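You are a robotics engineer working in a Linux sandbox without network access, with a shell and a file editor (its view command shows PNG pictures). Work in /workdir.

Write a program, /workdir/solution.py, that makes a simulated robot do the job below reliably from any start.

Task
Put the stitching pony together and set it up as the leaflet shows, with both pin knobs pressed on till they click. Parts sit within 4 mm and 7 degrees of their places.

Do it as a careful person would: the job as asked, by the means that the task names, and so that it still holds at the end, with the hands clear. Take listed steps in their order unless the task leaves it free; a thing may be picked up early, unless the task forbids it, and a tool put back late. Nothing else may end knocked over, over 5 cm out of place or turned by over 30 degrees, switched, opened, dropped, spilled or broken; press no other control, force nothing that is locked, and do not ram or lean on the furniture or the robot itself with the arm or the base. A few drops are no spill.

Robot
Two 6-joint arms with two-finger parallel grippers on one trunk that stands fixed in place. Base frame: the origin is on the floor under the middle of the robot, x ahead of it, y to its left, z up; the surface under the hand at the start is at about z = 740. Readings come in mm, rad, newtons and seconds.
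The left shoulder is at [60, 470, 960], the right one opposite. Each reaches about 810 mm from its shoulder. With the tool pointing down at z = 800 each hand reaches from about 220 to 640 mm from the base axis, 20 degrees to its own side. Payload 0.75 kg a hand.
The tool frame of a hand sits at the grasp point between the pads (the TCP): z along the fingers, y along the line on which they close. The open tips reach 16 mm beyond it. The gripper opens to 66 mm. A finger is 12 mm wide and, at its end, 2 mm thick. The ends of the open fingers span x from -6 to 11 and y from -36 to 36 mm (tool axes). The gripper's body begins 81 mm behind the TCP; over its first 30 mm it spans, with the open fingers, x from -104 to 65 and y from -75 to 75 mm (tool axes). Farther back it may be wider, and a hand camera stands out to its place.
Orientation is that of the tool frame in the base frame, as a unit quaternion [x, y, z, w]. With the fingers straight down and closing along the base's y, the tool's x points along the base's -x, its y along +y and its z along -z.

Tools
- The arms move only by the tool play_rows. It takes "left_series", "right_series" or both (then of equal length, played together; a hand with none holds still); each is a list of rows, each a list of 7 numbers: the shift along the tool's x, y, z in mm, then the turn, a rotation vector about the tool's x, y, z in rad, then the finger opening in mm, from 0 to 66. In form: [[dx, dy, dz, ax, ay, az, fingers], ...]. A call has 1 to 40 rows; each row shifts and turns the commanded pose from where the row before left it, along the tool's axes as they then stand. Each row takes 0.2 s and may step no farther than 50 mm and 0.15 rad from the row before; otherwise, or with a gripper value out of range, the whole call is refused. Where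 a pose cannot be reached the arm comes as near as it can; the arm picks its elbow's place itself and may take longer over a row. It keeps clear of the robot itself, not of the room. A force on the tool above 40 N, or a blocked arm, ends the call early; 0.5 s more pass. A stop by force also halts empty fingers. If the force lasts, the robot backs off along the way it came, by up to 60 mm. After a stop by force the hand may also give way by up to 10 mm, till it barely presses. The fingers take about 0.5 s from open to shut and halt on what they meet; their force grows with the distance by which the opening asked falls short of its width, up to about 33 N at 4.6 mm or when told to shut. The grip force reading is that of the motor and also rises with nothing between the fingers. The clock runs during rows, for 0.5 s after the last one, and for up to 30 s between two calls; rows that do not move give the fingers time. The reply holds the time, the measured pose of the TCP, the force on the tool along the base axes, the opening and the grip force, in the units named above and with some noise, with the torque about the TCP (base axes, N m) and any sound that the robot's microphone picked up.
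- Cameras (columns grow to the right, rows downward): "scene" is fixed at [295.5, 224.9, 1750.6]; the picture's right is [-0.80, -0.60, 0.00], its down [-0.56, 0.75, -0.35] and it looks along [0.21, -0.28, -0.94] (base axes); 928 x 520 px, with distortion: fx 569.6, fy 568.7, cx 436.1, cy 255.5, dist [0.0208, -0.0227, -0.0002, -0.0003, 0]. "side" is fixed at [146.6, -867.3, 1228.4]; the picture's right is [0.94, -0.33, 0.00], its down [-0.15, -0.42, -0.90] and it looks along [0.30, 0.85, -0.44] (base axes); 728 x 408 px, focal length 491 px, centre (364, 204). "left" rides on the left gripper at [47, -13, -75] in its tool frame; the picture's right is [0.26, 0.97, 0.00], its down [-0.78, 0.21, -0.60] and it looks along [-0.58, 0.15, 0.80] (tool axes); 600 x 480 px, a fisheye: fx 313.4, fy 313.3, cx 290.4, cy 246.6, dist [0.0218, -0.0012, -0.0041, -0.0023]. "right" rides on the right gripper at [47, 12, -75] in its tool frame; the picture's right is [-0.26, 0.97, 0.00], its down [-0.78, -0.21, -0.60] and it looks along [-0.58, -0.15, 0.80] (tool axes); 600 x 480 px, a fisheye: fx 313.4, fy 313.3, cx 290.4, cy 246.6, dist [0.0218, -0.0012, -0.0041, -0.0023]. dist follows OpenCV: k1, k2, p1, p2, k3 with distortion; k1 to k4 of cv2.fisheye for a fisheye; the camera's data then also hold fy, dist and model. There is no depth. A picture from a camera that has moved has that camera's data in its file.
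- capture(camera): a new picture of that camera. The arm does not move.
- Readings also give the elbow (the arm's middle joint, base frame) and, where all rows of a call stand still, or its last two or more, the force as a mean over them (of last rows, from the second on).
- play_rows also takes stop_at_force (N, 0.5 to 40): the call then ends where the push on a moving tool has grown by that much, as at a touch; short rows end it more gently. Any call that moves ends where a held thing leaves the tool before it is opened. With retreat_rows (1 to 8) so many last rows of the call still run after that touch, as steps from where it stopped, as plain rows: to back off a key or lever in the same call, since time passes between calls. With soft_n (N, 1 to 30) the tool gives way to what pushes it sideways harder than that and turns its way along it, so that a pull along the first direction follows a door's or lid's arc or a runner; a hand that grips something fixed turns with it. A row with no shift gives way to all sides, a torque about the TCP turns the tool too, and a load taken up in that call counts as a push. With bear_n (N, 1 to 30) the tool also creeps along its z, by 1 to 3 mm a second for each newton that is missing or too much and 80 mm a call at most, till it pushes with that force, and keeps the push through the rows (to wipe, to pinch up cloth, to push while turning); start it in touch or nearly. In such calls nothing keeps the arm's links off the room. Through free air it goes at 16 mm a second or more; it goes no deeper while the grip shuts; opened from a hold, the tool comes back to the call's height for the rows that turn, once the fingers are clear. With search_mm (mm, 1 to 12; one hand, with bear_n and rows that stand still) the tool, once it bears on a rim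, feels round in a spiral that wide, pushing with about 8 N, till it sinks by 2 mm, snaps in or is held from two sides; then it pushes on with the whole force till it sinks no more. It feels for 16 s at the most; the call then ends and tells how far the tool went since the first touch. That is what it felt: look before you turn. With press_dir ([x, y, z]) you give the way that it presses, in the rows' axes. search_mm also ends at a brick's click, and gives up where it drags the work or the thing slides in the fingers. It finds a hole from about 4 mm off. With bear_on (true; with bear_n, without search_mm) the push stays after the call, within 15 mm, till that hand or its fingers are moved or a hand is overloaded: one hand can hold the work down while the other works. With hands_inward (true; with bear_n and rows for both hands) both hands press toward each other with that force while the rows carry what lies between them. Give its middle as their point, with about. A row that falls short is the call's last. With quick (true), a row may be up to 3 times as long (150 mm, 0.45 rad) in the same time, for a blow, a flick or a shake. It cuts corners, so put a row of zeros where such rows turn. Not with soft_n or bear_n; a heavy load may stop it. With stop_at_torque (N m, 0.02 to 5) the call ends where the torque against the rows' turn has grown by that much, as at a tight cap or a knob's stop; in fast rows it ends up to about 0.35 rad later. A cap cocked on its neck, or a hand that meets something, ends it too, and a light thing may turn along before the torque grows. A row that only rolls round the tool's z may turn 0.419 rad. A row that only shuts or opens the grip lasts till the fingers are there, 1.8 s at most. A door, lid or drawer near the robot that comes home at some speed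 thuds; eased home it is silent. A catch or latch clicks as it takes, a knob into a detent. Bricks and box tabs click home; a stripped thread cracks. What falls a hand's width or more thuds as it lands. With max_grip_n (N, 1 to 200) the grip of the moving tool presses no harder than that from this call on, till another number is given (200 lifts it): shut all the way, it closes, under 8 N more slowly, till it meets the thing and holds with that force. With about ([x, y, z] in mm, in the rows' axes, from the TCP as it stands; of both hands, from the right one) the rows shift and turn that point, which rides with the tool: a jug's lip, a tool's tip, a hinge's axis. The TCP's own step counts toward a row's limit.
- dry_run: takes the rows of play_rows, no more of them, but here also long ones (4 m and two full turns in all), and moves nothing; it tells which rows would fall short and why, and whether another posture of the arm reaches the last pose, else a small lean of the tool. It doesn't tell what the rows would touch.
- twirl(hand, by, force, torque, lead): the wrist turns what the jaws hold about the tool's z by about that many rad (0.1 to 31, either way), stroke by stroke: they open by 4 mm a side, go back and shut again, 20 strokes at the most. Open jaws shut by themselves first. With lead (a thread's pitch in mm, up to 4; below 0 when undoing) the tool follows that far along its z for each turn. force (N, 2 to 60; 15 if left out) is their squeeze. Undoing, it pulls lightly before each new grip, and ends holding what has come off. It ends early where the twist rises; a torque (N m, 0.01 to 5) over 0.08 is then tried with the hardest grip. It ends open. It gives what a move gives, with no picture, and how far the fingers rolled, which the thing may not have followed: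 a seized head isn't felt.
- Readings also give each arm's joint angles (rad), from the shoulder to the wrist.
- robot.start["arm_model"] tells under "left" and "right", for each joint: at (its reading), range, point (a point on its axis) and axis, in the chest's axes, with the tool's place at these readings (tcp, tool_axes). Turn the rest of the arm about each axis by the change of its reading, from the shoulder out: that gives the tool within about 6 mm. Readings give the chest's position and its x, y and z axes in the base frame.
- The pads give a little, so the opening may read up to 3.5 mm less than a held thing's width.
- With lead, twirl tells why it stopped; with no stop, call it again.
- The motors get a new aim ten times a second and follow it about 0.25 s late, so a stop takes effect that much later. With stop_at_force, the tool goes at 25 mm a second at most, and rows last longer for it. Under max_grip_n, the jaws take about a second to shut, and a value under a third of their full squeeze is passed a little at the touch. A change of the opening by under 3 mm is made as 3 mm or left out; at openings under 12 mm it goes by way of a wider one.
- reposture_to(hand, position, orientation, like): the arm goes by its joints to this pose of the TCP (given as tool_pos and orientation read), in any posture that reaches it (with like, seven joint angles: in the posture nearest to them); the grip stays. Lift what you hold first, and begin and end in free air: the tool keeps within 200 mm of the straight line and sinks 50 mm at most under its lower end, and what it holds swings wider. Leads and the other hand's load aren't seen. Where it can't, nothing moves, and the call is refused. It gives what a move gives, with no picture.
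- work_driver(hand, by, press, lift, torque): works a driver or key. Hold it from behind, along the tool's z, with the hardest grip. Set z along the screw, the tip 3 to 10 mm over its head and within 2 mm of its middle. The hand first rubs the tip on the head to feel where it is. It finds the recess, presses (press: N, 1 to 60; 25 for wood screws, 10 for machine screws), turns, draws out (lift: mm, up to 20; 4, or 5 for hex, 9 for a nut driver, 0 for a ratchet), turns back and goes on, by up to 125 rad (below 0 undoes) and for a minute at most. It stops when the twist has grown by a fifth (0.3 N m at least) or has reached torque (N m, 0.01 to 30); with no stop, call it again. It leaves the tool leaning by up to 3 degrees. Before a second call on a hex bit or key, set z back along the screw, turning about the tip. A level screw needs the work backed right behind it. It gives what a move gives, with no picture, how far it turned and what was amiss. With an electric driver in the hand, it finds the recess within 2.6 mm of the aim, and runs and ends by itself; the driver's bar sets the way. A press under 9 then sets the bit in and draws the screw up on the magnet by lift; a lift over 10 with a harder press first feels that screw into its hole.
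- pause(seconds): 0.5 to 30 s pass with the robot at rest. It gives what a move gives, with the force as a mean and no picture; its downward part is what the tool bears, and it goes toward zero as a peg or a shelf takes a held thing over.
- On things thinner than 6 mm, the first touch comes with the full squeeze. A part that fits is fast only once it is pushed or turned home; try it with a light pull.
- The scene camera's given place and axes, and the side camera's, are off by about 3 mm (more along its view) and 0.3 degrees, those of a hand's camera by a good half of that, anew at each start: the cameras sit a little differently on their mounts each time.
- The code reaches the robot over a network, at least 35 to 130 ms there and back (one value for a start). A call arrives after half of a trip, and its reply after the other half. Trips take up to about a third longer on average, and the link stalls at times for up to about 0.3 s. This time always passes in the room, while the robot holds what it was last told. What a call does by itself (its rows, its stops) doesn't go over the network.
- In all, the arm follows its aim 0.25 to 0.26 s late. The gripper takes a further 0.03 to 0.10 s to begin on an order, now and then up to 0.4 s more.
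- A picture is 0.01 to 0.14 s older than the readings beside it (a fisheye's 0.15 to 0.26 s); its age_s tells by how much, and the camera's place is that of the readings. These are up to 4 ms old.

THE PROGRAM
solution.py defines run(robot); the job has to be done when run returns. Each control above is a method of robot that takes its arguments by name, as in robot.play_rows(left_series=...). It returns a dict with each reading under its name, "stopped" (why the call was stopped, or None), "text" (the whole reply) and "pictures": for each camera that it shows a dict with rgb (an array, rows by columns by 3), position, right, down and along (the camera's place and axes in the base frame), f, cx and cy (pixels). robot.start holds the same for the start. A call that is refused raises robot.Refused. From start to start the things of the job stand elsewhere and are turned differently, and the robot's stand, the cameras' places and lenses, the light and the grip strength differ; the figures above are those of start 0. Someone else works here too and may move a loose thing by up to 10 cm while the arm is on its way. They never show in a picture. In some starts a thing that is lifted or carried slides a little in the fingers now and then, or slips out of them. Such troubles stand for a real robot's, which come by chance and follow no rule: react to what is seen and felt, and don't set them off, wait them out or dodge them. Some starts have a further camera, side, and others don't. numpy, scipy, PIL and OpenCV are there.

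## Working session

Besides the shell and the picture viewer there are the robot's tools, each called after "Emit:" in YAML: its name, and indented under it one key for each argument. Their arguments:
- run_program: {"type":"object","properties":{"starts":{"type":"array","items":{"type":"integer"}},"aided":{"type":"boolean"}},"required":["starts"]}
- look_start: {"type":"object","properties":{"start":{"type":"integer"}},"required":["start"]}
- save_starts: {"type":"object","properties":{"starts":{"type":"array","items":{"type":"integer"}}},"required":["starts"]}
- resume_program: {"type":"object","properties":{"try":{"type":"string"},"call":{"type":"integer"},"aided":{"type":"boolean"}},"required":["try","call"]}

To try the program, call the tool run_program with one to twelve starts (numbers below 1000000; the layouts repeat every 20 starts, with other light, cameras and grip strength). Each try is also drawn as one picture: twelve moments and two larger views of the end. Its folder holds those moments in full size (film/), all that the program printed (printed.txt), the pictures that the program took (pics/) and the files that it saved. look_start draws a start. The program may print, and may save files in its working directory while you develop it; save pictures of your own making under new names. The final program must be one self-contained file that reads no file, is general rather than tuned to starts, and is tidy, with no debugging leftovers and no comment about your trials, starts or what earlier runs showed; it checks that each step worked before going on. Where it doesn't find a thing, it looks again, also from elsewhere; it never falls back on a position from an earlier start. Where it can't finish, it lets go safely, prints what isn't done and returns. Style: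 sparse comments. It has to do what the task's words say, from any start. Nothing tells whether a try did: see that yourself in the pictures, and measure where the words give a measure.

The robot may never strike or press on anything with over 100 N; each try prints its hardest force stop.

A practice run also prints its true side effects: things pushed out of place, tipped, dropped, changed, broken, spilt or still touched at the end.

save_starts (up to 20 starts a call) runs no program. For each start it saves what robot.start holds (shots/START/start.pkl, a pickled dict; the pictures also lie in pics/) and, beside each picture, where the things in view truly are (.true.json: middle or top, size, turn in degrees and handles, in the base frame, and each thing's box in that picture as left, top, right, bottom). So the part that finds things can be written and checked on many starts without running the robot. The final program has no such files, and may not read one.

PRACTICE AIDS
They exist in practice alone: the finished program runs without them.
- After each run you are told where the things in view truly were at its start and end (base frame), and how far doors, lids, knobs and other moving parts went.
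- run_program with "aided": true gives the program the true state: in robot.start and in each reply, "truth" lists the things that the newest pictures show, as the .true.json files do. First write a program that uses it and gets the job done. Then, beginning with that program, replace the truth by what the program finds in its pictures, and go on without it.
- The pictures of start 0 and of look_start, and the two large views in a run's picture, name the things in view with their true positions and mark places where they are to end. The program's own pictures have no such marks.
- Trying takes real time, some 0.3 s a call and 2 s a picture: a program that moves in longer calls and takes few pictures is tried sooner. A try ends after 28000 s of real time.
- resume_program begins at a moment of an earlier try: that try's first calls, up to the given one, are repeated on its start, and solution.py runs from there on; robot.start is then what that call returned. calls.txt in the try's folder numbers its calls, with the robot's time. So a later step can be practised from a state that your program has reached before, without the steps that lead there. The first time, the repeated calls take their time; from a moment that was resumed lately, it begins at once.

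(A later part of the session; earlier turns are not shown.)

Emit:
run_program:
  starts: [122,123,124,125,126,127,128,129]

```text
start 122: the program ran to its end; ended at 1749 s after 1340 calls; force stops 0; side effects: none; picture: runs/048_start122/film.png
truly, at the start (base frame, mm): stitching pony base middle [542.0, 8.0, 761.0], turned -89.0 degrees; spacer block middle [549.0, 401.0, 755.0], turned -166.0 degrees; pony jaw middle [361.0, 327.0, 754.0], turned 113.0 degrees; leather jaw cover middle [582.0, -357.0, 751.0], turned -42.0 degrees; pony jaw middle [690.0, 343.0, 754.0], turned -1.0 degrees; leather jaw cover middle [662.0, -198.0, 751.0], turned 93.0 degrees; draw bar middle [362.0, -133.0, 747.0], turned -94.0 degrees; leather washer middle [312.0, 55.0, 757.0], turned 134.0 degrees; wedge middle [350.0, -10.0, 768.0], turned -4.0 degrees; reel pin middle [380.0, 212.0, 785.0], turned -90.0 degrees; thread reel middle [442.0, -204.0, 764.0], turned 96.0 degrees; reel pin middle [380.0, 166.0, 785.0], turned -90.0 degrees; thread reel middle [568.0, -231.0, 764.0], turned -111.0 degrees; needle case middle [292.0, -132.0, 771.0], turned -150.0 degrees; beeswax block middle [311.0, -55.0, 752.0], turned -86.0 degrees; pin knob middle [443.0, 53.0, 749.0], turned 149.0 degrees
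truly, at the end (base frame, mm): stitching pony base middle [542.0, 8.0, 761.0], turned -89.0 degrees; spacer block middle [541.0, 8.0, 811.0], turned -89.0 degrees; pony jaw middle [541.0, 26.0, 838.0], turned 91.0 degrees; leather jaw cover middle [541.0, -2.0, 913.0], turned 91.0 degrees; pony jaw middle [542.0, -10.0, 838.0], turned -89.0 degrees; leather jaw cover middle [542.0, 17.0, 913.0], turned -89.0 degrees; draw bar middle [542.0, 7.0, 817.0], turned -89.0 degrees; leather washer middle [541.0, 46.0, 817.0], turned 91.0 degrees; wedge middle [541.0, 61.0, 822.0], turned -88.0 degrees; thread reel middle [511.0, 135.0, 788.0], turned 51.0 degrees; thread reel middle [567.0, 136.0, 788.0], turned 36.0 degrees; needle case middle [571.0, -117.0, 780.0], turned -64.0 degrees; beeswax block middle [518.0, -119.0, 769.0], turned -89.0 degrees; pin knob middle [512.0, 135.0, 825.0], turned -164.0 degrees; pin knob middle [567.0, 136.0, 825.0], turned -124.0 degrees; green mailer left front ear middle [351.0, -489.0, 741.0], turned to -0.0 degrees (shut 90.0, open 0.0)
truly, parts that move: green mailer front wall turns from 90 (shut) to 0 (open) degrees: 0 at the start, 0 to 0 on the way, 0 at the end; green mailer left front ear turns from 90 (shut) to 0 (open) degrees: -0 at the start, -0 to -0 on the way, -0 at the end

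start 123: the program ran to its end; ended at 1780 s after 1300 calls; force stops 0; side effects: none; picture: runs/048_start123/film.png
truly, at the start (base frame, mm): stitching pony base middle [494.0, -2.0, 761.0], turned -91.0 degrees; spacer block middle [335.0, -43.0, 781.0], turned 111.0 degrees; pony jaw middle [286.0, 252.0, 754.0], turned 57.0 degrees; leather jaw cover middle [341.0, -306.0, 751.0], turned -76.0 degrees; pony jaw middle [519.0, 336.0, 754.0], turned -4.0 degrees; leather jaw cover middle [648.0, -322.0, 751.0], turned 136.0 degrees; draw bar middle [308.0, -166.0, 747.0], turned -90.0 degrees; leather washer middle [401.0, 60.0, 757.0], turned 155.0 degrees; wedge middle [614.0, -73.0, 768.0], turned 65.0 degrees; reel pin middle [314.0, 169.0, 785.0], turned -87.0 degrees; thread reel middle [527.0, -284.0, 764.0], turned -12.0 degrees; reel pin middle [316.0, 123.0, 785.0], turned -87.0 degrees; thread reel middle [579.0, -219.0, 764.0], turned 62.0 degrees; needle case middle [408.0, -55.0, 771.0], turned 162.0 degrees; beeswax block middle [595.0, -152.0, 752.0], turned 1.0 degrees; pin knob middle [362.0, -252.0, 749.0], turned 179.0 degrees
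truly, at the end (base frame, mm): stitching pony base middle [494.0, -1.0, 761.0], turned -91.0 degrees; spacer block middle [495.0, -1.0, 811.0], turned -91.0 degrees; pony jaw middle [495.0, 17.0, 838.0], turned 89.0 degrees; leather jaw cover middle [495.0, 8.0, 913.0], turned 89.0 degrees; pony jaw middle [494.0, -19.0, 838.0], turned -91.0 degrees; leather jaw cover middle [494.0, -11.0, 913.0], turned -91.0 degrees; draw bar middle [494.0, -2.0, 817.0], turned -92.0 degrees; leather washer middle [495.0, 37.0, 817.0], turned 89.0 degrees; wedge middle [496.0, 52.0, 822.0], turned -90.0 degrees; thread reel middle [468.0, 126.0, 788.0], turned 50.0 degrees; thread reel middle [524.0, 126.0, 788.0], turned -98.0 degrees; needle case middle [519.0, -128.0, 780.0], turned 141.0 degrees; beeswax block middle [467.0, -127.0, 769.0], turned 89.0 degrees; pin knob middle [468.0, 127.0, 825.0], turned 134.0 degrees; pin knob middle [524.0, 126.0, 825.0], turned -18.0 degrees; green mailer left front ear middle [301.0, -539.0, 741.0], turned to -0.0 degrees (shut 90.0, open 0.0)
truly, parts that move: green mailer left front ear turns from 90 (shut) to 0 (open) degrees: -0 at the start, -0 to -0 on the way, -0 at the end

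start 124: the program ran to its end; ended at 1877 s after 1431 calls; force stops 0; side effects: none; picture: runs/048_start124/film.png
truly, at the start (base frame, mm): stitching pony base middle [514.0, 79.0, 761.0], turned -90.0 degrees; spacer block middle [555.0, 367.0, 781.0], turned -112.0 degrees; pony jaw middle [364.0, 334.0, 754.0], turned 58.0 degrees; leather jaw cover middle [520.0, -235.0, 751.0], turned 39.0 degrees; pony jaw middle [608.0, 311.0, 831.0], turned -90.0 degrees; leather jaw cover middle [604.0, -114.0, 751.0], turned -84.0 degrees; draw bar middle [370.0, -80.0, 747.0], turned -79.0 degrees; leather washer middle [505.0, -138.0, 757.0], turned -150.0 degrees; wedge middle [302.0, 132.0, 768.0], turned 146.0 degrees; reel pin middle [362.0, 206.0, 785.0], turned -88.0 degrees; thread reel middle [667.0, -188.0, 764.0], turned -91.0 degrees; reel pin middle [364.0, 160.0, 785.0], turned -88.0 degrees; thread reel middle [597.0, -214.0, 764.0], turned 128.0 degrees; needle case middle [426.0, 185.0, 771.0], turned -162.0 degrees; beeswax block middle [724.0, -178.0, 752.0], turned 130.0 degrees; pin knob middle [300.0, -31.0, 749.0], turned -28.0 degrees
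truly, at the end (base frame, mm): stitching pony base middle [516.0, 80.0, 761.0], turned -90.0 degrees; spacer block middle [515.0, 80.0, 811.0], turned -90.0 degrees; pony jaw middle [516.0, 97.0, 838.0], turned 90.0 degrees; leather jaw cover middle [516.0, 89.0, 913.0], turned 90.0 degrees; pony jaw middle [515.0, 62.0, 838.0], turned -90.0 degrees; leather jaw cover middle [516.0, 69.0, 913.0], turned -90.0 degrees; draw bar middle [515.0, 78.0, 817.0], turned -91.0 degrees; leather washer middle [516.0, 118.0, 817.0], turned 90.0 degrees; wedge middle [517.0, 133.0, 822.0], turned -90.0 degrees; thread reel middle [488.0, 207.0, 788.0], turned 93.0 degrees; thread reel middle [544.0, 207.0, 788.0], turned -114.0 degrees; needle case middle [542.0, -47.0, 780.0], turned 24.0 degrees; beeswax block middle [490.0, -46.0, 769.0], turned 90.0 degrees; pin knob middle [488.0, 207.0, 825.0], turned 28.0 degrees; pin knob middle [544.0, 208.0, 825.0], turned -134.0 degrees; green mailer left front ear middle [351.0, -489.0, 741.0], turned to -0.0 degrees (shut 90.0, open 0.0)
truly, parts that move: green mailer left front ear turns from 90 (shut) to 0 (open) degrees: -0 at the start, -0 to -0 on the way, -0 at the end

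start 125: the program ran to its end; ended at 1814 s after 1345 calls; force stops 0; side effects: none; picture: runs/048_start125/film.png
truly, at the start (base frame, mm): stitching pony base middle [485.0, 5.0, 761.0], turned -90.0 degrees; spacer block middle [599.0, 155.0, 781.0], turned 169.0 degrees; pony jaw middle [624.0, 310.0, 754.0], turned -128.0 degrees; leather jaw cover middle [649.0, -361.0, 751.0], turned 24.0 degrees; pony jaw middle [417.0, 322.0, 749.0], turned -2.0 degrees; leather jaw cover middle [370.0, -228.0, 751.0], turned 70.0 degrees; draw bar middle [282.0, -111.0, 747.0], turned 96.0 degrees; leather washer middle [389.0, -45.0, 757.0], turned 166.0 degrees; wedge middle [270.0, 241.0, 768.0], turned -23.0 degrees; reel pin middle [320.0, 164.0, 785.0], turned -82.0 degrees; thread reel middle [486.0, -263.0, 764.0], turned 33.0 degrees; reel pin middle [326.0, 119.0, 785.0], turned -82.0 degrees; thread reel middle [622.0, -83.0, 764.0], turned -170.0 degrees; needle case middle [499.0, 197.0, 771.0], turned 90.0 degrees; beeswax block middle [549.0, -271.0, 752.0], turned -171.0 degrees; pin knob middle [601.0, 44.0, 749.0], turned 40.0 degrees
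truly, at the end (base frame, mm): stitching pony base middle [487.0, 3.0, 761.0], turned -90.0 degrees; spacer block middle [487.0, 3.0, 811.0], turned 90.0 degrees; pony jaw middle [487.0, -15.0, 838.0], turned -90.0 degrees; leather jaw cover middle [487.0, -8.0, 913.0], turned 90.0 degrees; pony jaw middle [487.0, 21.0, 838.0], turned 90.0 degrees; leather jaw cover middle [487.0, 12.0, 913.0], turned 90.0 degrees; draw bar middle [487.0, 2.0, 817.0], turned -90.0 degrees; leather washer middle [487.0, 42.0, 817.0], turned 91.0 degrees; wedge middle [487.0, 57.0, 822.0], turned 90.0 degrees; thread reel middle [459.0, 130.0, 788.0], turned 101.0 degrees; thread reel middle [514.0, 131.0, 788.0], turned 115.0 degrees; needle case middle [515.0, -123.0, 780.0], turned -7.0 degrees; beeswax block middle [462.0, -123.0, 769.0], turned 90.0 degrees; pin knob middle [459.0, 130.0, 825.0], turned 37.0 degrees; pin knob middle [515.0, 131.0, 825.0], turned -61.0 degrees; green mailer left front ear middle [301.0, -539.0, 741.0], turned to -0.0 degrees (shut 90.0, open 0.0)
truly, parts that move: green mailer left front ear turns from 90 (shut) to 0 (open) degrees: -0 at the start, -0 to -0 on the way, -0 at the end

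start 126: the program ran to its end; ended at 1694 s after 1311 calls; force stops 0; side effects: none; picture: runs/048_start126/film.png
truly, at the start (base frame, mm): stitching pony base middle [535.0, 155.0, 761.0], turned -90.0 degrees; spacer block middle [643.0, 286.0, 781.0], turned -45.0 degrees; pony jaw middle [475.0, 441.0, 766.0], turned 86.0 degrees; leather jaw cover middle [583.0, -228.0, 751.0], turned 21.0 degrees; pony jaw middle [307.0, 349.0, 754.0], turned 98.0 degrees; leather jaw cover middle [628.0, -32.0, 751.0], turned -140.0 degrees; draw bar middle [324.0, -66.0, 747.0], turned 75.0 degrees; leather washer middle [659.0, 114.0, 757.0], turned -125.0 degrees; wedge middle [363.0, 449.0, 768.0], turned -44.0 degrees; reel pin middle [380.0, 312.0, 785.0], turned -90.0 degrees; thread reel middle [649.0, -208.0, 764.0], turned 157.0 degrees; reel pin middle [380.0, 266.0, 785.0], turned -90.0 degrees; thread reel middle [662.0, 196.0, 764.0], turned -106.0 degrees; needle case middle [423.0, 221.0, 771.0], turned -144.0 degrees; beeswax block middle [471.0, -39.0, 752.0], turned 114.0 degrees; pin knob middle [419.0, -115.0, 749.0], turned 165.0 degrees
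truly, at the end (base frame, mm): stitching pony base middle [535.0, 155.0, 761.0], turned -90.0 degrees; spacer block middle [536.0, 155.0, 811.0], turned -90.0 degrees; pony jaw middle [535.0, 173.0, 838.0], turned 90.0 degrees; leather jaw cover middle [535.0, 146.0, 913.0], turned -90.0 degrees; pony jaw middle [535.0, 138.0, 838.0], turned -90.0 degrees; leather jaw cover middle [536.0, 165.0, 913.0], turned 90.0 degrees; draw bar middle [535.0, 154.0, 817.0], turned -91.0 degrees; leather washer middle [536.0, 194.0, 817.0], turned -90.0 degrees; wedge middle [536.0, 208.0, 822.0], turned -89.0 degrees; thread reel middle [508.0, 283.0, 788.0], turned 104.0 degrees; thread reel middle [563.0, 283.0, 788.0], turned -143.0 degrees; needle case middle [563.0, 29.0, 780.0], turned -63.0 degrees; beeswax block middle [510.0, 30.0, 769.0], turned 90.0 degrees; pin knob middle [507.0, 283.0, 825.0], turned 132.0 degrees; pin knob middle [563.0, 284.0, 825.0], turned 71.0 degrees; green mailer front wall middle [350.0, -500.0, 741.0], turned to 0.0 degrees (shut 90.0, open 0.0)
truly, parts that move: green mailer front wall turns from 90 (shut) to 0 (open) degrees: 0 at the start, 0 to 0 on the way, 0 at the end

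start 127: the program ran to its end; ended at 1850 s after 1388 calls; force stops 0; side effects: none; picture: runs/048_start127/film.png
truly, at the start (base frame, mm): stitching pony base middle [485.0, -95.0, 761.0], turned -90.0 degrees; spacer block middle [631.0, 185.0, 781.0], turned -38.0 degrees; pony jaw middle [624.0, -44.0, 771.0], turned 176.0 degrees; leather jaw cover middle [347.0, -297.0, 751.0], turned 48.0 degrees; pony jaw middle [517.0, 223.0, 754.0], turned 124.0 degrees; leather jaw cover middle [317.0, -419.0, 751.0], turned -40.0 degrees; draw bar middle [267.0, -258.0, 747.0], turned 99.0 degrees; leather washer middle [365.0, 54.0, 757.0], turned 117.0 degrees; wedge middle [357.0, -97.0, 768.0], turned -85.0 degrees; reel pin middle [294.0, 66.0, 785.0], turned -92.0 degrees; thread reel middle [612.0, -443.0, 764.0], turned -175.0 degrees; reel pin middle [292.0, 20.0, 785.0], turned -92.0 degrees; thread reel middle [477.0, -385.0, 764.0], turned 174.0 degrees; needle case middle [294.0, 164.0, 771.0], turned -128.0 degrees; beeswax block middle [354.0, -167.0, 752.0], turned 102.0 degrees; pin knob middle [608.0, -88.0, 749.0], turned -133.0 degrees
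truly, at the end (base frame, mm): stitching pony base middle [486.0, -94.0, 761.0], turned -90.0 degrees; spacer block middle [486.0, -94.0, 811.0], turned -90.0 degrees; pony jaw middle [486.0, -112.0, 838.0], turned -90.0 degrees; leather jaw cover middle [486.0, -104.0, 913.0], turned -90.0 degrees; pony jaw middle [486.0, -76.0, 838.0], turned 90.0 degrees; leather jaw cover middle [486.0, -84.0, 913.0], turned -90.0 degrees; draw bar middle [486.0, -95.0, 817.0], turned -90.0 degrees; leather washer middle [487.0, -56.0, 817.0], turned 90.0 degrees; wedge middle [486.0, -41.0, 822.0], turned -89.0 degrees; thread reel middle [458.0, 34.0, 788.0], turned 153.0 degrees; thread reel middle [514.0, 34.0, 788.0], turned 1.0 degrees; needle case middle [514.0, -219.0, 780.0], turned -93.0 degrees; beeswax block middle [460.0, -220.0, 769.0], turned 90.0 degrees; pin knob middle [458.0, 34.0, 825.0], turned 102.0 degrees; pin knob middle [514.0, 34.0, 825.0], turned 177.0 degrees; green mailer left front ear middle [301.0, -639.0, 741.0], turned to -0.0 degrees (shut 90.0, open 0.0)
truly, parts that move: green mailer left front ear turns from 90 (shut) to 0 (open) degrees: -0 at the start, -0 to -0 on the way, -0 at the end

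start 128: the program ran to its end; ended at 1916 s after 1432 calls; force stops 0; side effects: none; picture: runs/048_start128/film.png
truly, at the start (base frame, mm): stitching pony base middle [485.0, 5.0, 761.0], turned -90.0 degrees; spacer block middle [317.0, 230.0, 781.0], turned -42.0 degrees; pony jaw middle [609.0, 139.0, 758.0], turned 92.0 degrees; leather jaw cover middle [392.0, 14.0, 751.0], turned -1.0 degrees; pony jaw middle [510.0, 330.0, 758.0], turned -90.0 degrees; leather jaw cover middle [681.0, -269.0, 751.0], turned -110.0 degrees; draw bar middle [297.0, -153.0, 747.0], turned -112.0 degrees; leather washer middle [387.0, -60.0, 757.0], turned 21.0 degrees; wedge middle [634.0, -93.0, 768.0], turned -40.0 degrees; reel pin middle [303.0, 133.0, 785.0], turned -87.0 degrees; thread reel middle [526.0, -251.0, 764.0], turned -174.0 degrees; reel pin middle [306.0, 87.0, 785.0], turned -87.0 degrees; thread reel middle [403.0, -283.0, 764.0], turned -154.0 degrees; needle case middle [584.0, -8.0, 771.0], turned 163.0 degrees; beeswax block middle [529.0, -327.0, 752.0], turned -172.0 degrees; pin knob middle [607.0, -165.0, 749.0], turned 135.0 degrees
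truly, at the end (base frame, mm): stitching pony base middle [486.0, 6.0, 761.0], turned -90.0 degrees; spacer block middle [486.0, 6.0, 811.0], turned 90.0 degrees; pony jaw middle [486.0, -12.0, 838.0], turned -90.0 degrees; leather jaw cover middle [486.0, -5.0, 913.0], turned 90.0 degrees; pony jaw middle [486.0, 23.0, 838.0], turned 90.0 degrees; leather jaw cover middle [486.0, 15.0, 913.0], turned -90.0 degrees; draw bar middle [486.0, 5.0, 817.0], turned -91.0 degrees; leather washer middle [487.0, 44.0, 817.0], turned -90.0 degrees; wedge middle [487.0, 59.0, 822.0], turned -89.0 degrees; thread reel middle [457.0, 133.0, 788.0], turned 133.0 degrees; reel pin middle [458.0, 133.0, 787.0], turned -126.0 degrees; thread reel middle [513.0, 134.0, 788.0], turned -147.0 degrees; needle case middle [513.0, -120.0, 780.0], turned -128.0 degrees; beeswax block middle [459.0, -121.0, 769.0], turned 90.0 degrees; pin knob middle [514.0, 134.0, 825.0], turned 24.0 degrees; pin knob middle [458.0, 133.0, 825.0], turned 163.0 degrees
truly, parts that move: green mailer left outer wall turns from 90 (shut) to 0 (open) degrees: -0 at the start, -0 to -0 on the way, -0 at the end; green mailer left front ear turns from 90 (shut) to 0 (open) degrees: -0 at the start, -0 to -0 on the way, -0 at the end

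start 129: the program ran to its end; ended at 2084 s after 1512 calls; force stops 0; side effects: none; picture: runs/048_start129/film.png
truly, at the start (base frame, mm): stitching pony base middle [506.0, 71.0, 761.0], turned -89.0 degrees; spacer block middle [349.0, 268.0, 781.0], turned 73.0 degrees; pony jaw middle [629.0, 118.0, 754.0], turned 89.0 degrees; leather jaw cover middle [703.0, -326.0, 751.0], turned 169.0 degrees; pony jaw middle [713.0, 348.0, 754.0], turned -145.0 degrees; leather jaw cover middle [625.0, -194.0, 751.0], turned 153.0 degrees; draw bar middle [357.0, -268.0, 747.0], turned 101.0 degrees; leather washer middle [546.0, -232.0, 757.0], turned -7.0 degrees; wedge middle [450.0, -178.0, 768.0], turned -176.0 degrees; reel pin middle [373.0, 146.0, 785.0], turned -87.0 degrees; thread reel middle [464.0, -233.0, 764.0], turned 81.0 degrees; reel pin middle [375.0, 100.0, 785.0], turned -87.0 degrees; thread reel middle [554.0, -150.0, 764.0], turned 78.0 degrees; needle case middle [311.0, 189.0, 771.0], turned 169.0 degrees; beeswax block middle [623.0, -89.0, 752.0], turned 47.0 degrees; pin knob middle [677.0, -170.0, 749.0], turned -49.0 degrees
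truly, at the end (base frame, mm): stitching pony base middle [508.0, 72.0, 761.0], turned -89.0 degrees; spacer block middle [508.0, 72.0, 811.0], turned 91.0 degrees; pony jaw middle [508.0, 89.0, 838.0], turned 91.0 degrees; leather jaw cover middle [507.0, 61.0, 913.0], turned -89.0 degrees; pony jaw middle [508.0, 54.0, 838.0], turned -89.0 degrees; leather jaw cover middle [508.0, 81.0, 913.0], turned 91.0 degrees; draw bar middle [508.0, 71.0, 817.0], turned -91.0 degrees; leather washer middle [508.0, 110.0, 817.0], turned 91.0 degrees; wedge middle [508.0, 125.0, 822.0], turned 92.0 degrees; thread reel middle [478.0, 198.0, 788.0], turned -102.0 degrees; thread reel middle [534.0, 200.0, 788.0], turned -73.0 degrees; needle case middle [537.0, -53.0, 780.0], turned 170.0 degrees; beeswax block middle [484.0, -54.0, 769.0], turned 91.0 degrees; pin knob middle [534.0, 200.0, 825.0], turned -101.0 degrees; pin knob middle [478.0, 199.0, 825.0], turned -18.0 degrees; green mailer left front ear middle [351.0, -489.0, 741.0], turned to -0.0 degrees (shut 90.0, open 0.0)
truly, parts that move: green mailer left front ear turns from 90 (shut) to 0 (open) degrees: -0 at the start, -0 to -0 on the way, -0 at the end
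```

```bash
cd /workdir; ls runs/048_start122 | grep -v snap; for r in runs/048*; do echo "== $r $(tail -1 $r/log.txt)"; grep -E "TROUBLE|MEND|MISSING|FOUND|FLIPPED|SHUFFLE|NUDGE |PRINT|SEATED .* False|CRASH" $r/log.txt | cut -c1-150; done
```

```text
calls.txt
film
film.png
log.txt
my
pics
printed.txt
shots.pkl
solution.py
== runs/048_start122 1340/388 == end cpu 122.44 t 1749.00
1340/388 PRINT The stitching pony is set up.
== runs/048_start123 1300/371 == end cpu 128.04 t 1779.50
598/166 MEND washer 15.13 0.28 1.37
1300/371 PRINT The stitching pony is set up.
== runs/048_start124 1431/432 == end cpu 144.93 t 1876.90
36/16   SHUFFLE knob 12.67
1431/432 PRINT The stitching pony is set up.
== runs/048_start125 1345/399 == end cpu 157.84 t 1814.10
632/177 MEND washer 5.64 0.58 2.36
644/178 TROUBLE no way to push the washer home
663/187 MEND wedge 10.54 1.76 1.13
752/210 MISSING gold reel (0.26 nan)
870/247 MISSING blue reel (0.24 nan)
1345/399 PRINT The stitching pony is set up.
== runs/048_start126 1311/402 == end cpu 141.43 t 1694.00
70/27   SHUFFLE knob 12.48
605/193 MEND draw bar 44.48 1.70 4.92
1311/402 PRINT The stitching pony is set up.
== runs/048_start127 1388/420 == end cpu 158.92 t 1849.80
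36/16   SHUFFLE jaw False
410/137 FOUND cover True 0.90 [297.9 -481.4 751.3] [-0.0 0.0 1.0]
1388/420 PRINT The stitching pony is set up.
== runs/048_start128 1432/434 == end cpu 164.70 t 1916.10
310/106 FOUND cover True 0.90 [373.4 74.8 751.3] [-0.0 0.0 1.0]
660/199 MISSING washer (0.09 nan)
1280/381   SHUFFLE needle case 9.36
1432/434 PRINT The stitching pony is set up.
== runs/048_start129 1512/474 == end cpu 208.90 t 2084.00
38/17 NUDGE jaw left [632.2 117.4 753.7] [-31.5 -3.6 0.0] [0.5 -0.2 -0.8] 762.66 -2.01 0 [617.6 109.4 753.7] 17.65
49/22 NUDGE jaw left [716.3 347.4 753.8] [-19.4 -21.6 -0.0] [0.6 -0.1 -0.8] 765.78 4.91 3 [705.0 323.0 753.8] 5.82
62/27 NUDGE jaw left [708.2 329.9 753.9] [-28.8 14.9 0.0] [0.7 -0.0 -0.7] 772.55 5.34 3 [698.2 336.6 753.9] 19.07
74/32 NUDGE jaw left [703.2 334.0 754.0] [1.8 44.0 0.0] [0.4 -0.2 -0.9] 758.70 0.23 3 [704.1 378.0 754.0] 0.60
88/37 NUDGE jaw left [704.7 367.6 754.0] [-32.5 -5.6 0.0] [0.4 -0.2 -0.9] 768.31 -3.60 0 [694.6 363.0 754.0] 18.28
1512/474 PRINT The stitching pony is set up.
```

View /workdir/runs/048_start129/film.png

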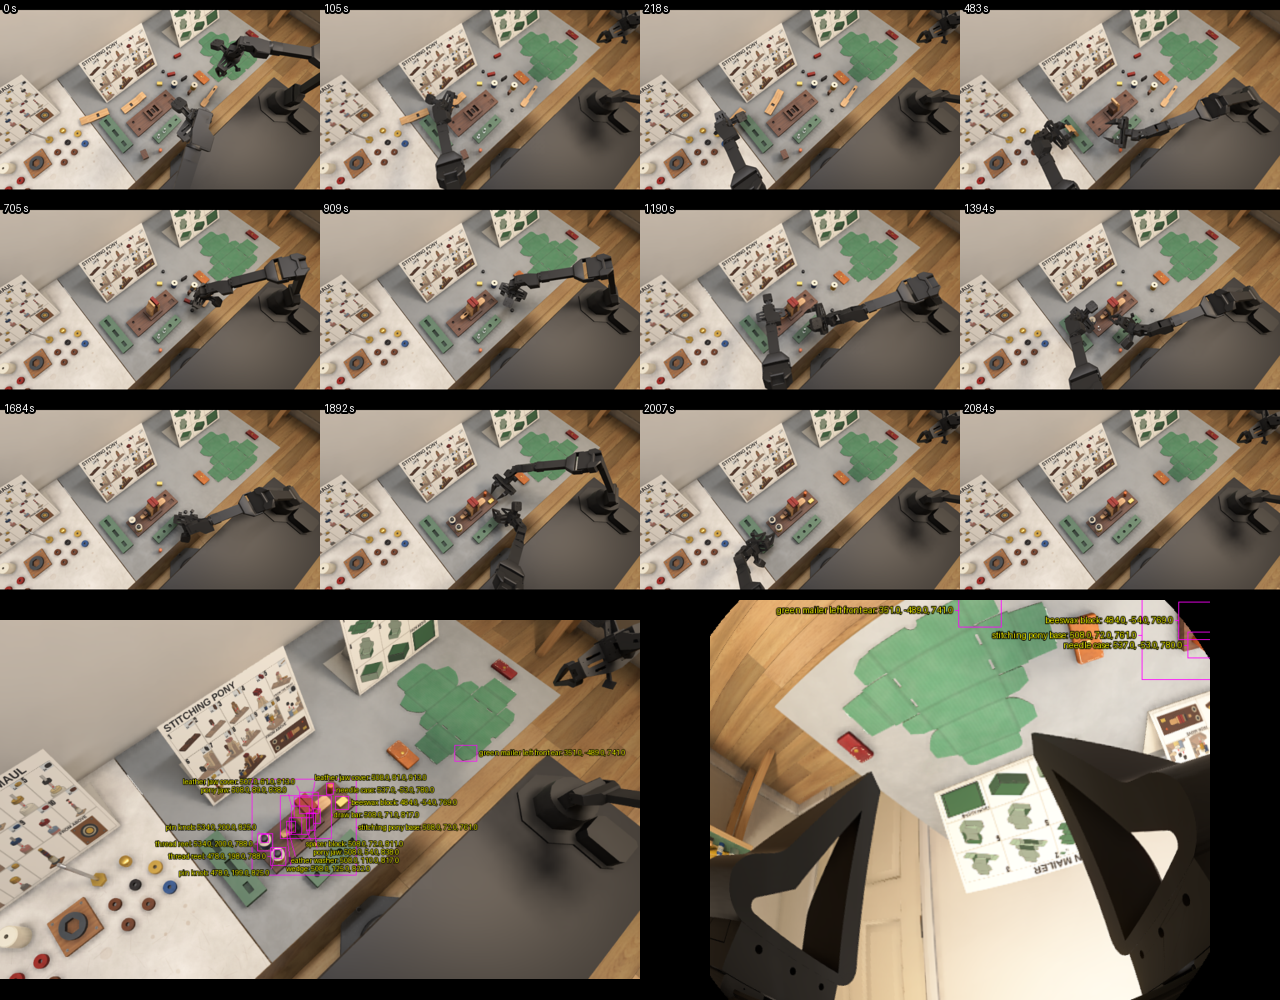

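```bash
cd /workdir; awk -F/ '$1>=590 && $1<=700' runs/048_start125/log.txt | grep -v -E "travel|way |settle|look .* base" | cut -c1-150 | head -120
```

```text
590/168     look right draw bar (True 0.24 0.86 53 0.58) [-0.1 0.0 -0.0 0.1 0.0 0.0]
590/168     look right washer (True 0.24 0.82 23 0.29) [-0.1 0.0 -0.0 0.0 0.2 -0.0]
590/168     look right wedge (True 1.21 0.77 51 0.91) [0.2 -0.2 0.4 -0.2 -0.1 0.2]
591/169     look left draw bar (True 0.24 0.98 42 0.24) [-0.0 -0.0 0.0 -0.0 -0.0 0.0]
591/169     look left washer None [0.0 0.0 0.0 0.0 0.0 0.0]
591/169     look left wedge (False 1.20 0.52 35 2.05) [0.0 0.0 0.0 0.0 0.0 0.0]
591/169   doubt [0.6 0.7 0.3 0.8 0.7 0.7]
595/169   feed 29.70 [1.1 -0.9 1.4] [-0.6 2.4 2.0]
596/169   feed 26.70 [1.1 -0.8 3.7] [-1.5 2.7 4.1]
597/169   TEXT stopped in row 4 (left hand): it sank and bears again, or is held from two sides; the commanded pose is now the measured one (the left 
599/169   FELT wedge 14.08 [-3.5 -0.9 0.0]
600/169   feed 11.08 [2.3 -0.8 1.0] [-6.5 4.5 1.1]
601/169   feed 8.08 [3.1 -2.0 3.6] [-1.8 2.1 5.7]
602/169     push 3 [1.8 -0.3 2.9] [-1.5 0.7 4.1]
603/169   feed 5.08 [2.8 -2.1 5.7] [-0.4 1.7 8.2]
604/169     push 3 [2.9 -1.8 5.7] [2.1 -0.2 6.0]
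605/169     push 6 [2.9 -0.9 5.1] [3.4 -1.1 8.8]
606/169     push 9 [2.3 0.2 4.3] [5.1 -1.7 10.6]
607/169     push 12 [2.0 0.7 4.0] [-2.1 1.7 10.5]
608/169     push 15 [2.0 0.5 3.7] [-0.6 2.7 15.3]
609/169     push 18 [2.4 0.8 3.4] [0.2 1.5 16.8]
610/169     push 21 [2.4 0.8 3.3] [-1.9 4.0 18.4]
611/169     push 24 [2.6 1.2 3.0] [-1.1 4.0 21.1]
612/169   feed 2.08 [3.6 -0.4 6.6] [-1.7 4.0 10.7]
613/169     push 24 [2.7 2.5 4.9] [-3.6 3.8 19.0]
614/169     push 27 [3.0 2.7 4.5] [0.1 1.7 23.3]
616/170     look right draw bar (True 0.24 0.57 51 4.29) [0.1 -0.1 -0.5 -0.1 -2.4 -0.4]
616/170     look right washer (True 4.79 0.82 29 1.90) [-1.0 0.4 -0.7 2.0 -1.3 0.1]
616/170     look right wedge (True 1.20 0.64 20 1.85) [1.5 0.2 0.6 0.1 -1.3 0.0]
617/171     look left draw bar (True 0.24 0.94 27 1.53) [0.5 -0.1 0.0 0.0 -0.0 0.2]
617/171     look left washer (True 0.24 0.89 36 3.29) [-1.4 1.3 -0.7 -0.3 -1.0 0.9]
617/171     look left wedge (True 1.19 0.82 44 1.58) [1.1 -0.1 -0.2 -0.2 -1.9 -0.2]
617/171   gauge 9.71 1.26 1.52
622/172     look right draw bar (True 4.77 0.76 46 1.80) [-0.4 0.4 0.3 0.1 2.1 -0.8]
622/172     look right washer (True 4.79 0.76 24 1.97) [0.7 0.1 0.9 -1.1 1.5 0.2]
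622/172     look right wedge (True 0.24 0.88 36 2.58) [0.4 0.8 2.8 -0.0 3.9 1.1]
623/173     look left draw bar (True 0.24 0.80 59 2.90) [1.1 -0.8 0.3 -0.2 0.1 0.1]
623/173     look left washer (False 0.24 0.52 55 2.38) [0.0 0.0 0.0 0.0 0.0 0.0]
623/173     look left wedge (True 0.24 0.65 72 2.20) [-0.2 0.5 0.0 0.4 0.9 -3.0]
623/173   SEATED wedge True [10.4 0.6 1.3] [0.2 1.7 10.8 -0.3 0.8 -1.3]
623/173 == advance cpu 87.33 t 818.40
629/176     look left washer (True 0.24 0.59 51 0.98) [-0.5 0.5 -0.6 0.4 0.2 -0.2]
632/177     look left washer (True 4.79 0.64 48 1.42) [-3.4 0.4 0.3 -0.3 -1.4 -0.5]
632/177 MEND washer 5.64 0.58 2.36
634/177   SHOVE draw bar right 1.11 0.12
636/178     look right draw bar (True 0.24 0.77 27 2.41) [0.0 1.1 -0.3 -0.0 0.1 0.8]
640/178   feed 4.44 [0.4 -0.1 0.5] [-4.6 -2.0 4.0]
641/178   feed 1.44 [0.0 -0.9 0.0] [-5.3 -1.5 2.9]
642/178   feed -1.56 [1.0 -1.5 0.4] [-5.2 -4.9 4.3]
643/178   feed -4.56 [2.3 -4.1 0.6] [-5.7 -5.0 2.8]
644/178     push 3 [2.1 -4.2 0.9] [1.4 -0.3 -2.9]
644/178   SHOVE washer left 5.71 inf
647/179     look right draw bar (True 0.24 0.89 35 0.67) [1.1 -0.5 -0.1 -0.2 0.2 0.2]
647/179   SHOVED draw bar [1.1 0.9 0.2]
648/179 == advance cpu 91.06 t 873.20
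655/182     look left washer (True 0.24 0.82 63 0.99) [2.4 -0.7 0.0 -0.8 -0.2 -0.5]
657/183     look left washer (True 0.24 0.78 57 2.19) [0.8 0.2 -0.6 0.4 1.2 0.4]
657/183 == advance cpu 92.13 t 891.30
661/186     look left wedge (True 0.24 0.73 58 0.84) [-0.3 -0.4 -0.3 -1.0 0.0 0.6]
663/187     look left wedge (True 0.24 0.63 53 2.06) [-0.3 -0.8 0.3 1.1 0.2 0.5]
663/187 MEND wedge 10.54 1.76 1.13
665/187   SHOVE wedge left 10.54 0.16
667/188     look left wedge (True 0.24 0.70 26 0.59) [-0.0 -0.0 -0.0 0.1 -0.0 0.2]
670/188   feed 12.05 [0.2 0.0 -0.3] [0.6 -0.8 2.5]
671/188   feed 9.05 [0.1 0.2 1.5] [-3.9 3.4 3.2]
672/188   feed 6.05 [1.2 -0.4 3.9] [-2.8 3.4 4.8]
673/188     push 3 [1.1 1.7 2.4] [-2.1 3.0 4.9]
674/188   feed 3.05 [2.7 -1.1 6.2] [-0.1 0.5 6.5]
675/188     push 3 [2.1 1.1 4.8] [-0.6 0.8 6.2]
676/188     push 6 [1.2 1.4 4.8] [-1.8 2.0 8.9]
677/188     push 9 [1.3 1.5 4.5] [-0.6 1.6 11.2]
678/188     push 12 [0.0 1.9 2.3] [-4.5 4.3 11.3]
679/188   feed 0.05 [3.8 -1.1 5.2] [3.7 -1.7 10.1]
680/188     push 12 [1.3 1.1 3.1] [4.3 -1.5 12.3]
681/188   feed -2.95 [2.9 -0.9 6.4] [-2.8 5.5 8.3]
682/188     push 12 [0.6 2.2 4.5] [-3.2 4.0 11.2]
683/188     push 15 [0.4 2.4 2.8] [3.7 -1.0 15.1]
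684/188   feed -5.95 [3.4 -1.3 6.8] [-0.8 1.2 7.3]
685/188     push 15 [1.3 1.7 3.9] [3.2 -0.5 13.9]
686/188     push 18 [0.9 1.8 3.7] [3.8 -1.6 17.5]
687/188     push 21 [1.0 1.8 3.5] [-1.3 1.8 19.5]
688/188     push 24 [1.1 2.0 3.0] [2.3 -0.2 23.4]
689/188   feed -8.00 [3.5 0.4 6.5] [0.3 0.5 8.8]
690/188     push 24 [1.9 1.8 5.4] [-0.1 1.1 20.4]
691/188     push 27 [0.9 2.2 5.3] [-2.8 3.9 22.3]
692/188     push 30 [1.0 2.1 4.9] [2.7 0.5 27.4]
695/189     look left draw bar None [0.0 0.0 0.0 0.0 0.0 0.0]
695/189     look left washer (True 0.24 0.90 40 1.32) [1.2 -0.2 0.0 0.4 0.1 0.3]
695/189     look left wedge (True 0.24 0.97 11 0.96) [-0.1 -0.4 2.1 0.6 -0.2 -0.3]
695/189   SHOVED wedge [2.1 2.2 1.1]
697/190     look left wedge (True 0.24 0.79 65 1.80) [1.0 0.2 -1.7 0.3 -0.9 -0.5]
697/190 == advance cpu 94.61 t 951.10
699/192 PLAN reel pin (left) 4.01 grasp [3.0 0.0 48.0] [0.0 0.0 -1.0] 9.90 0
```

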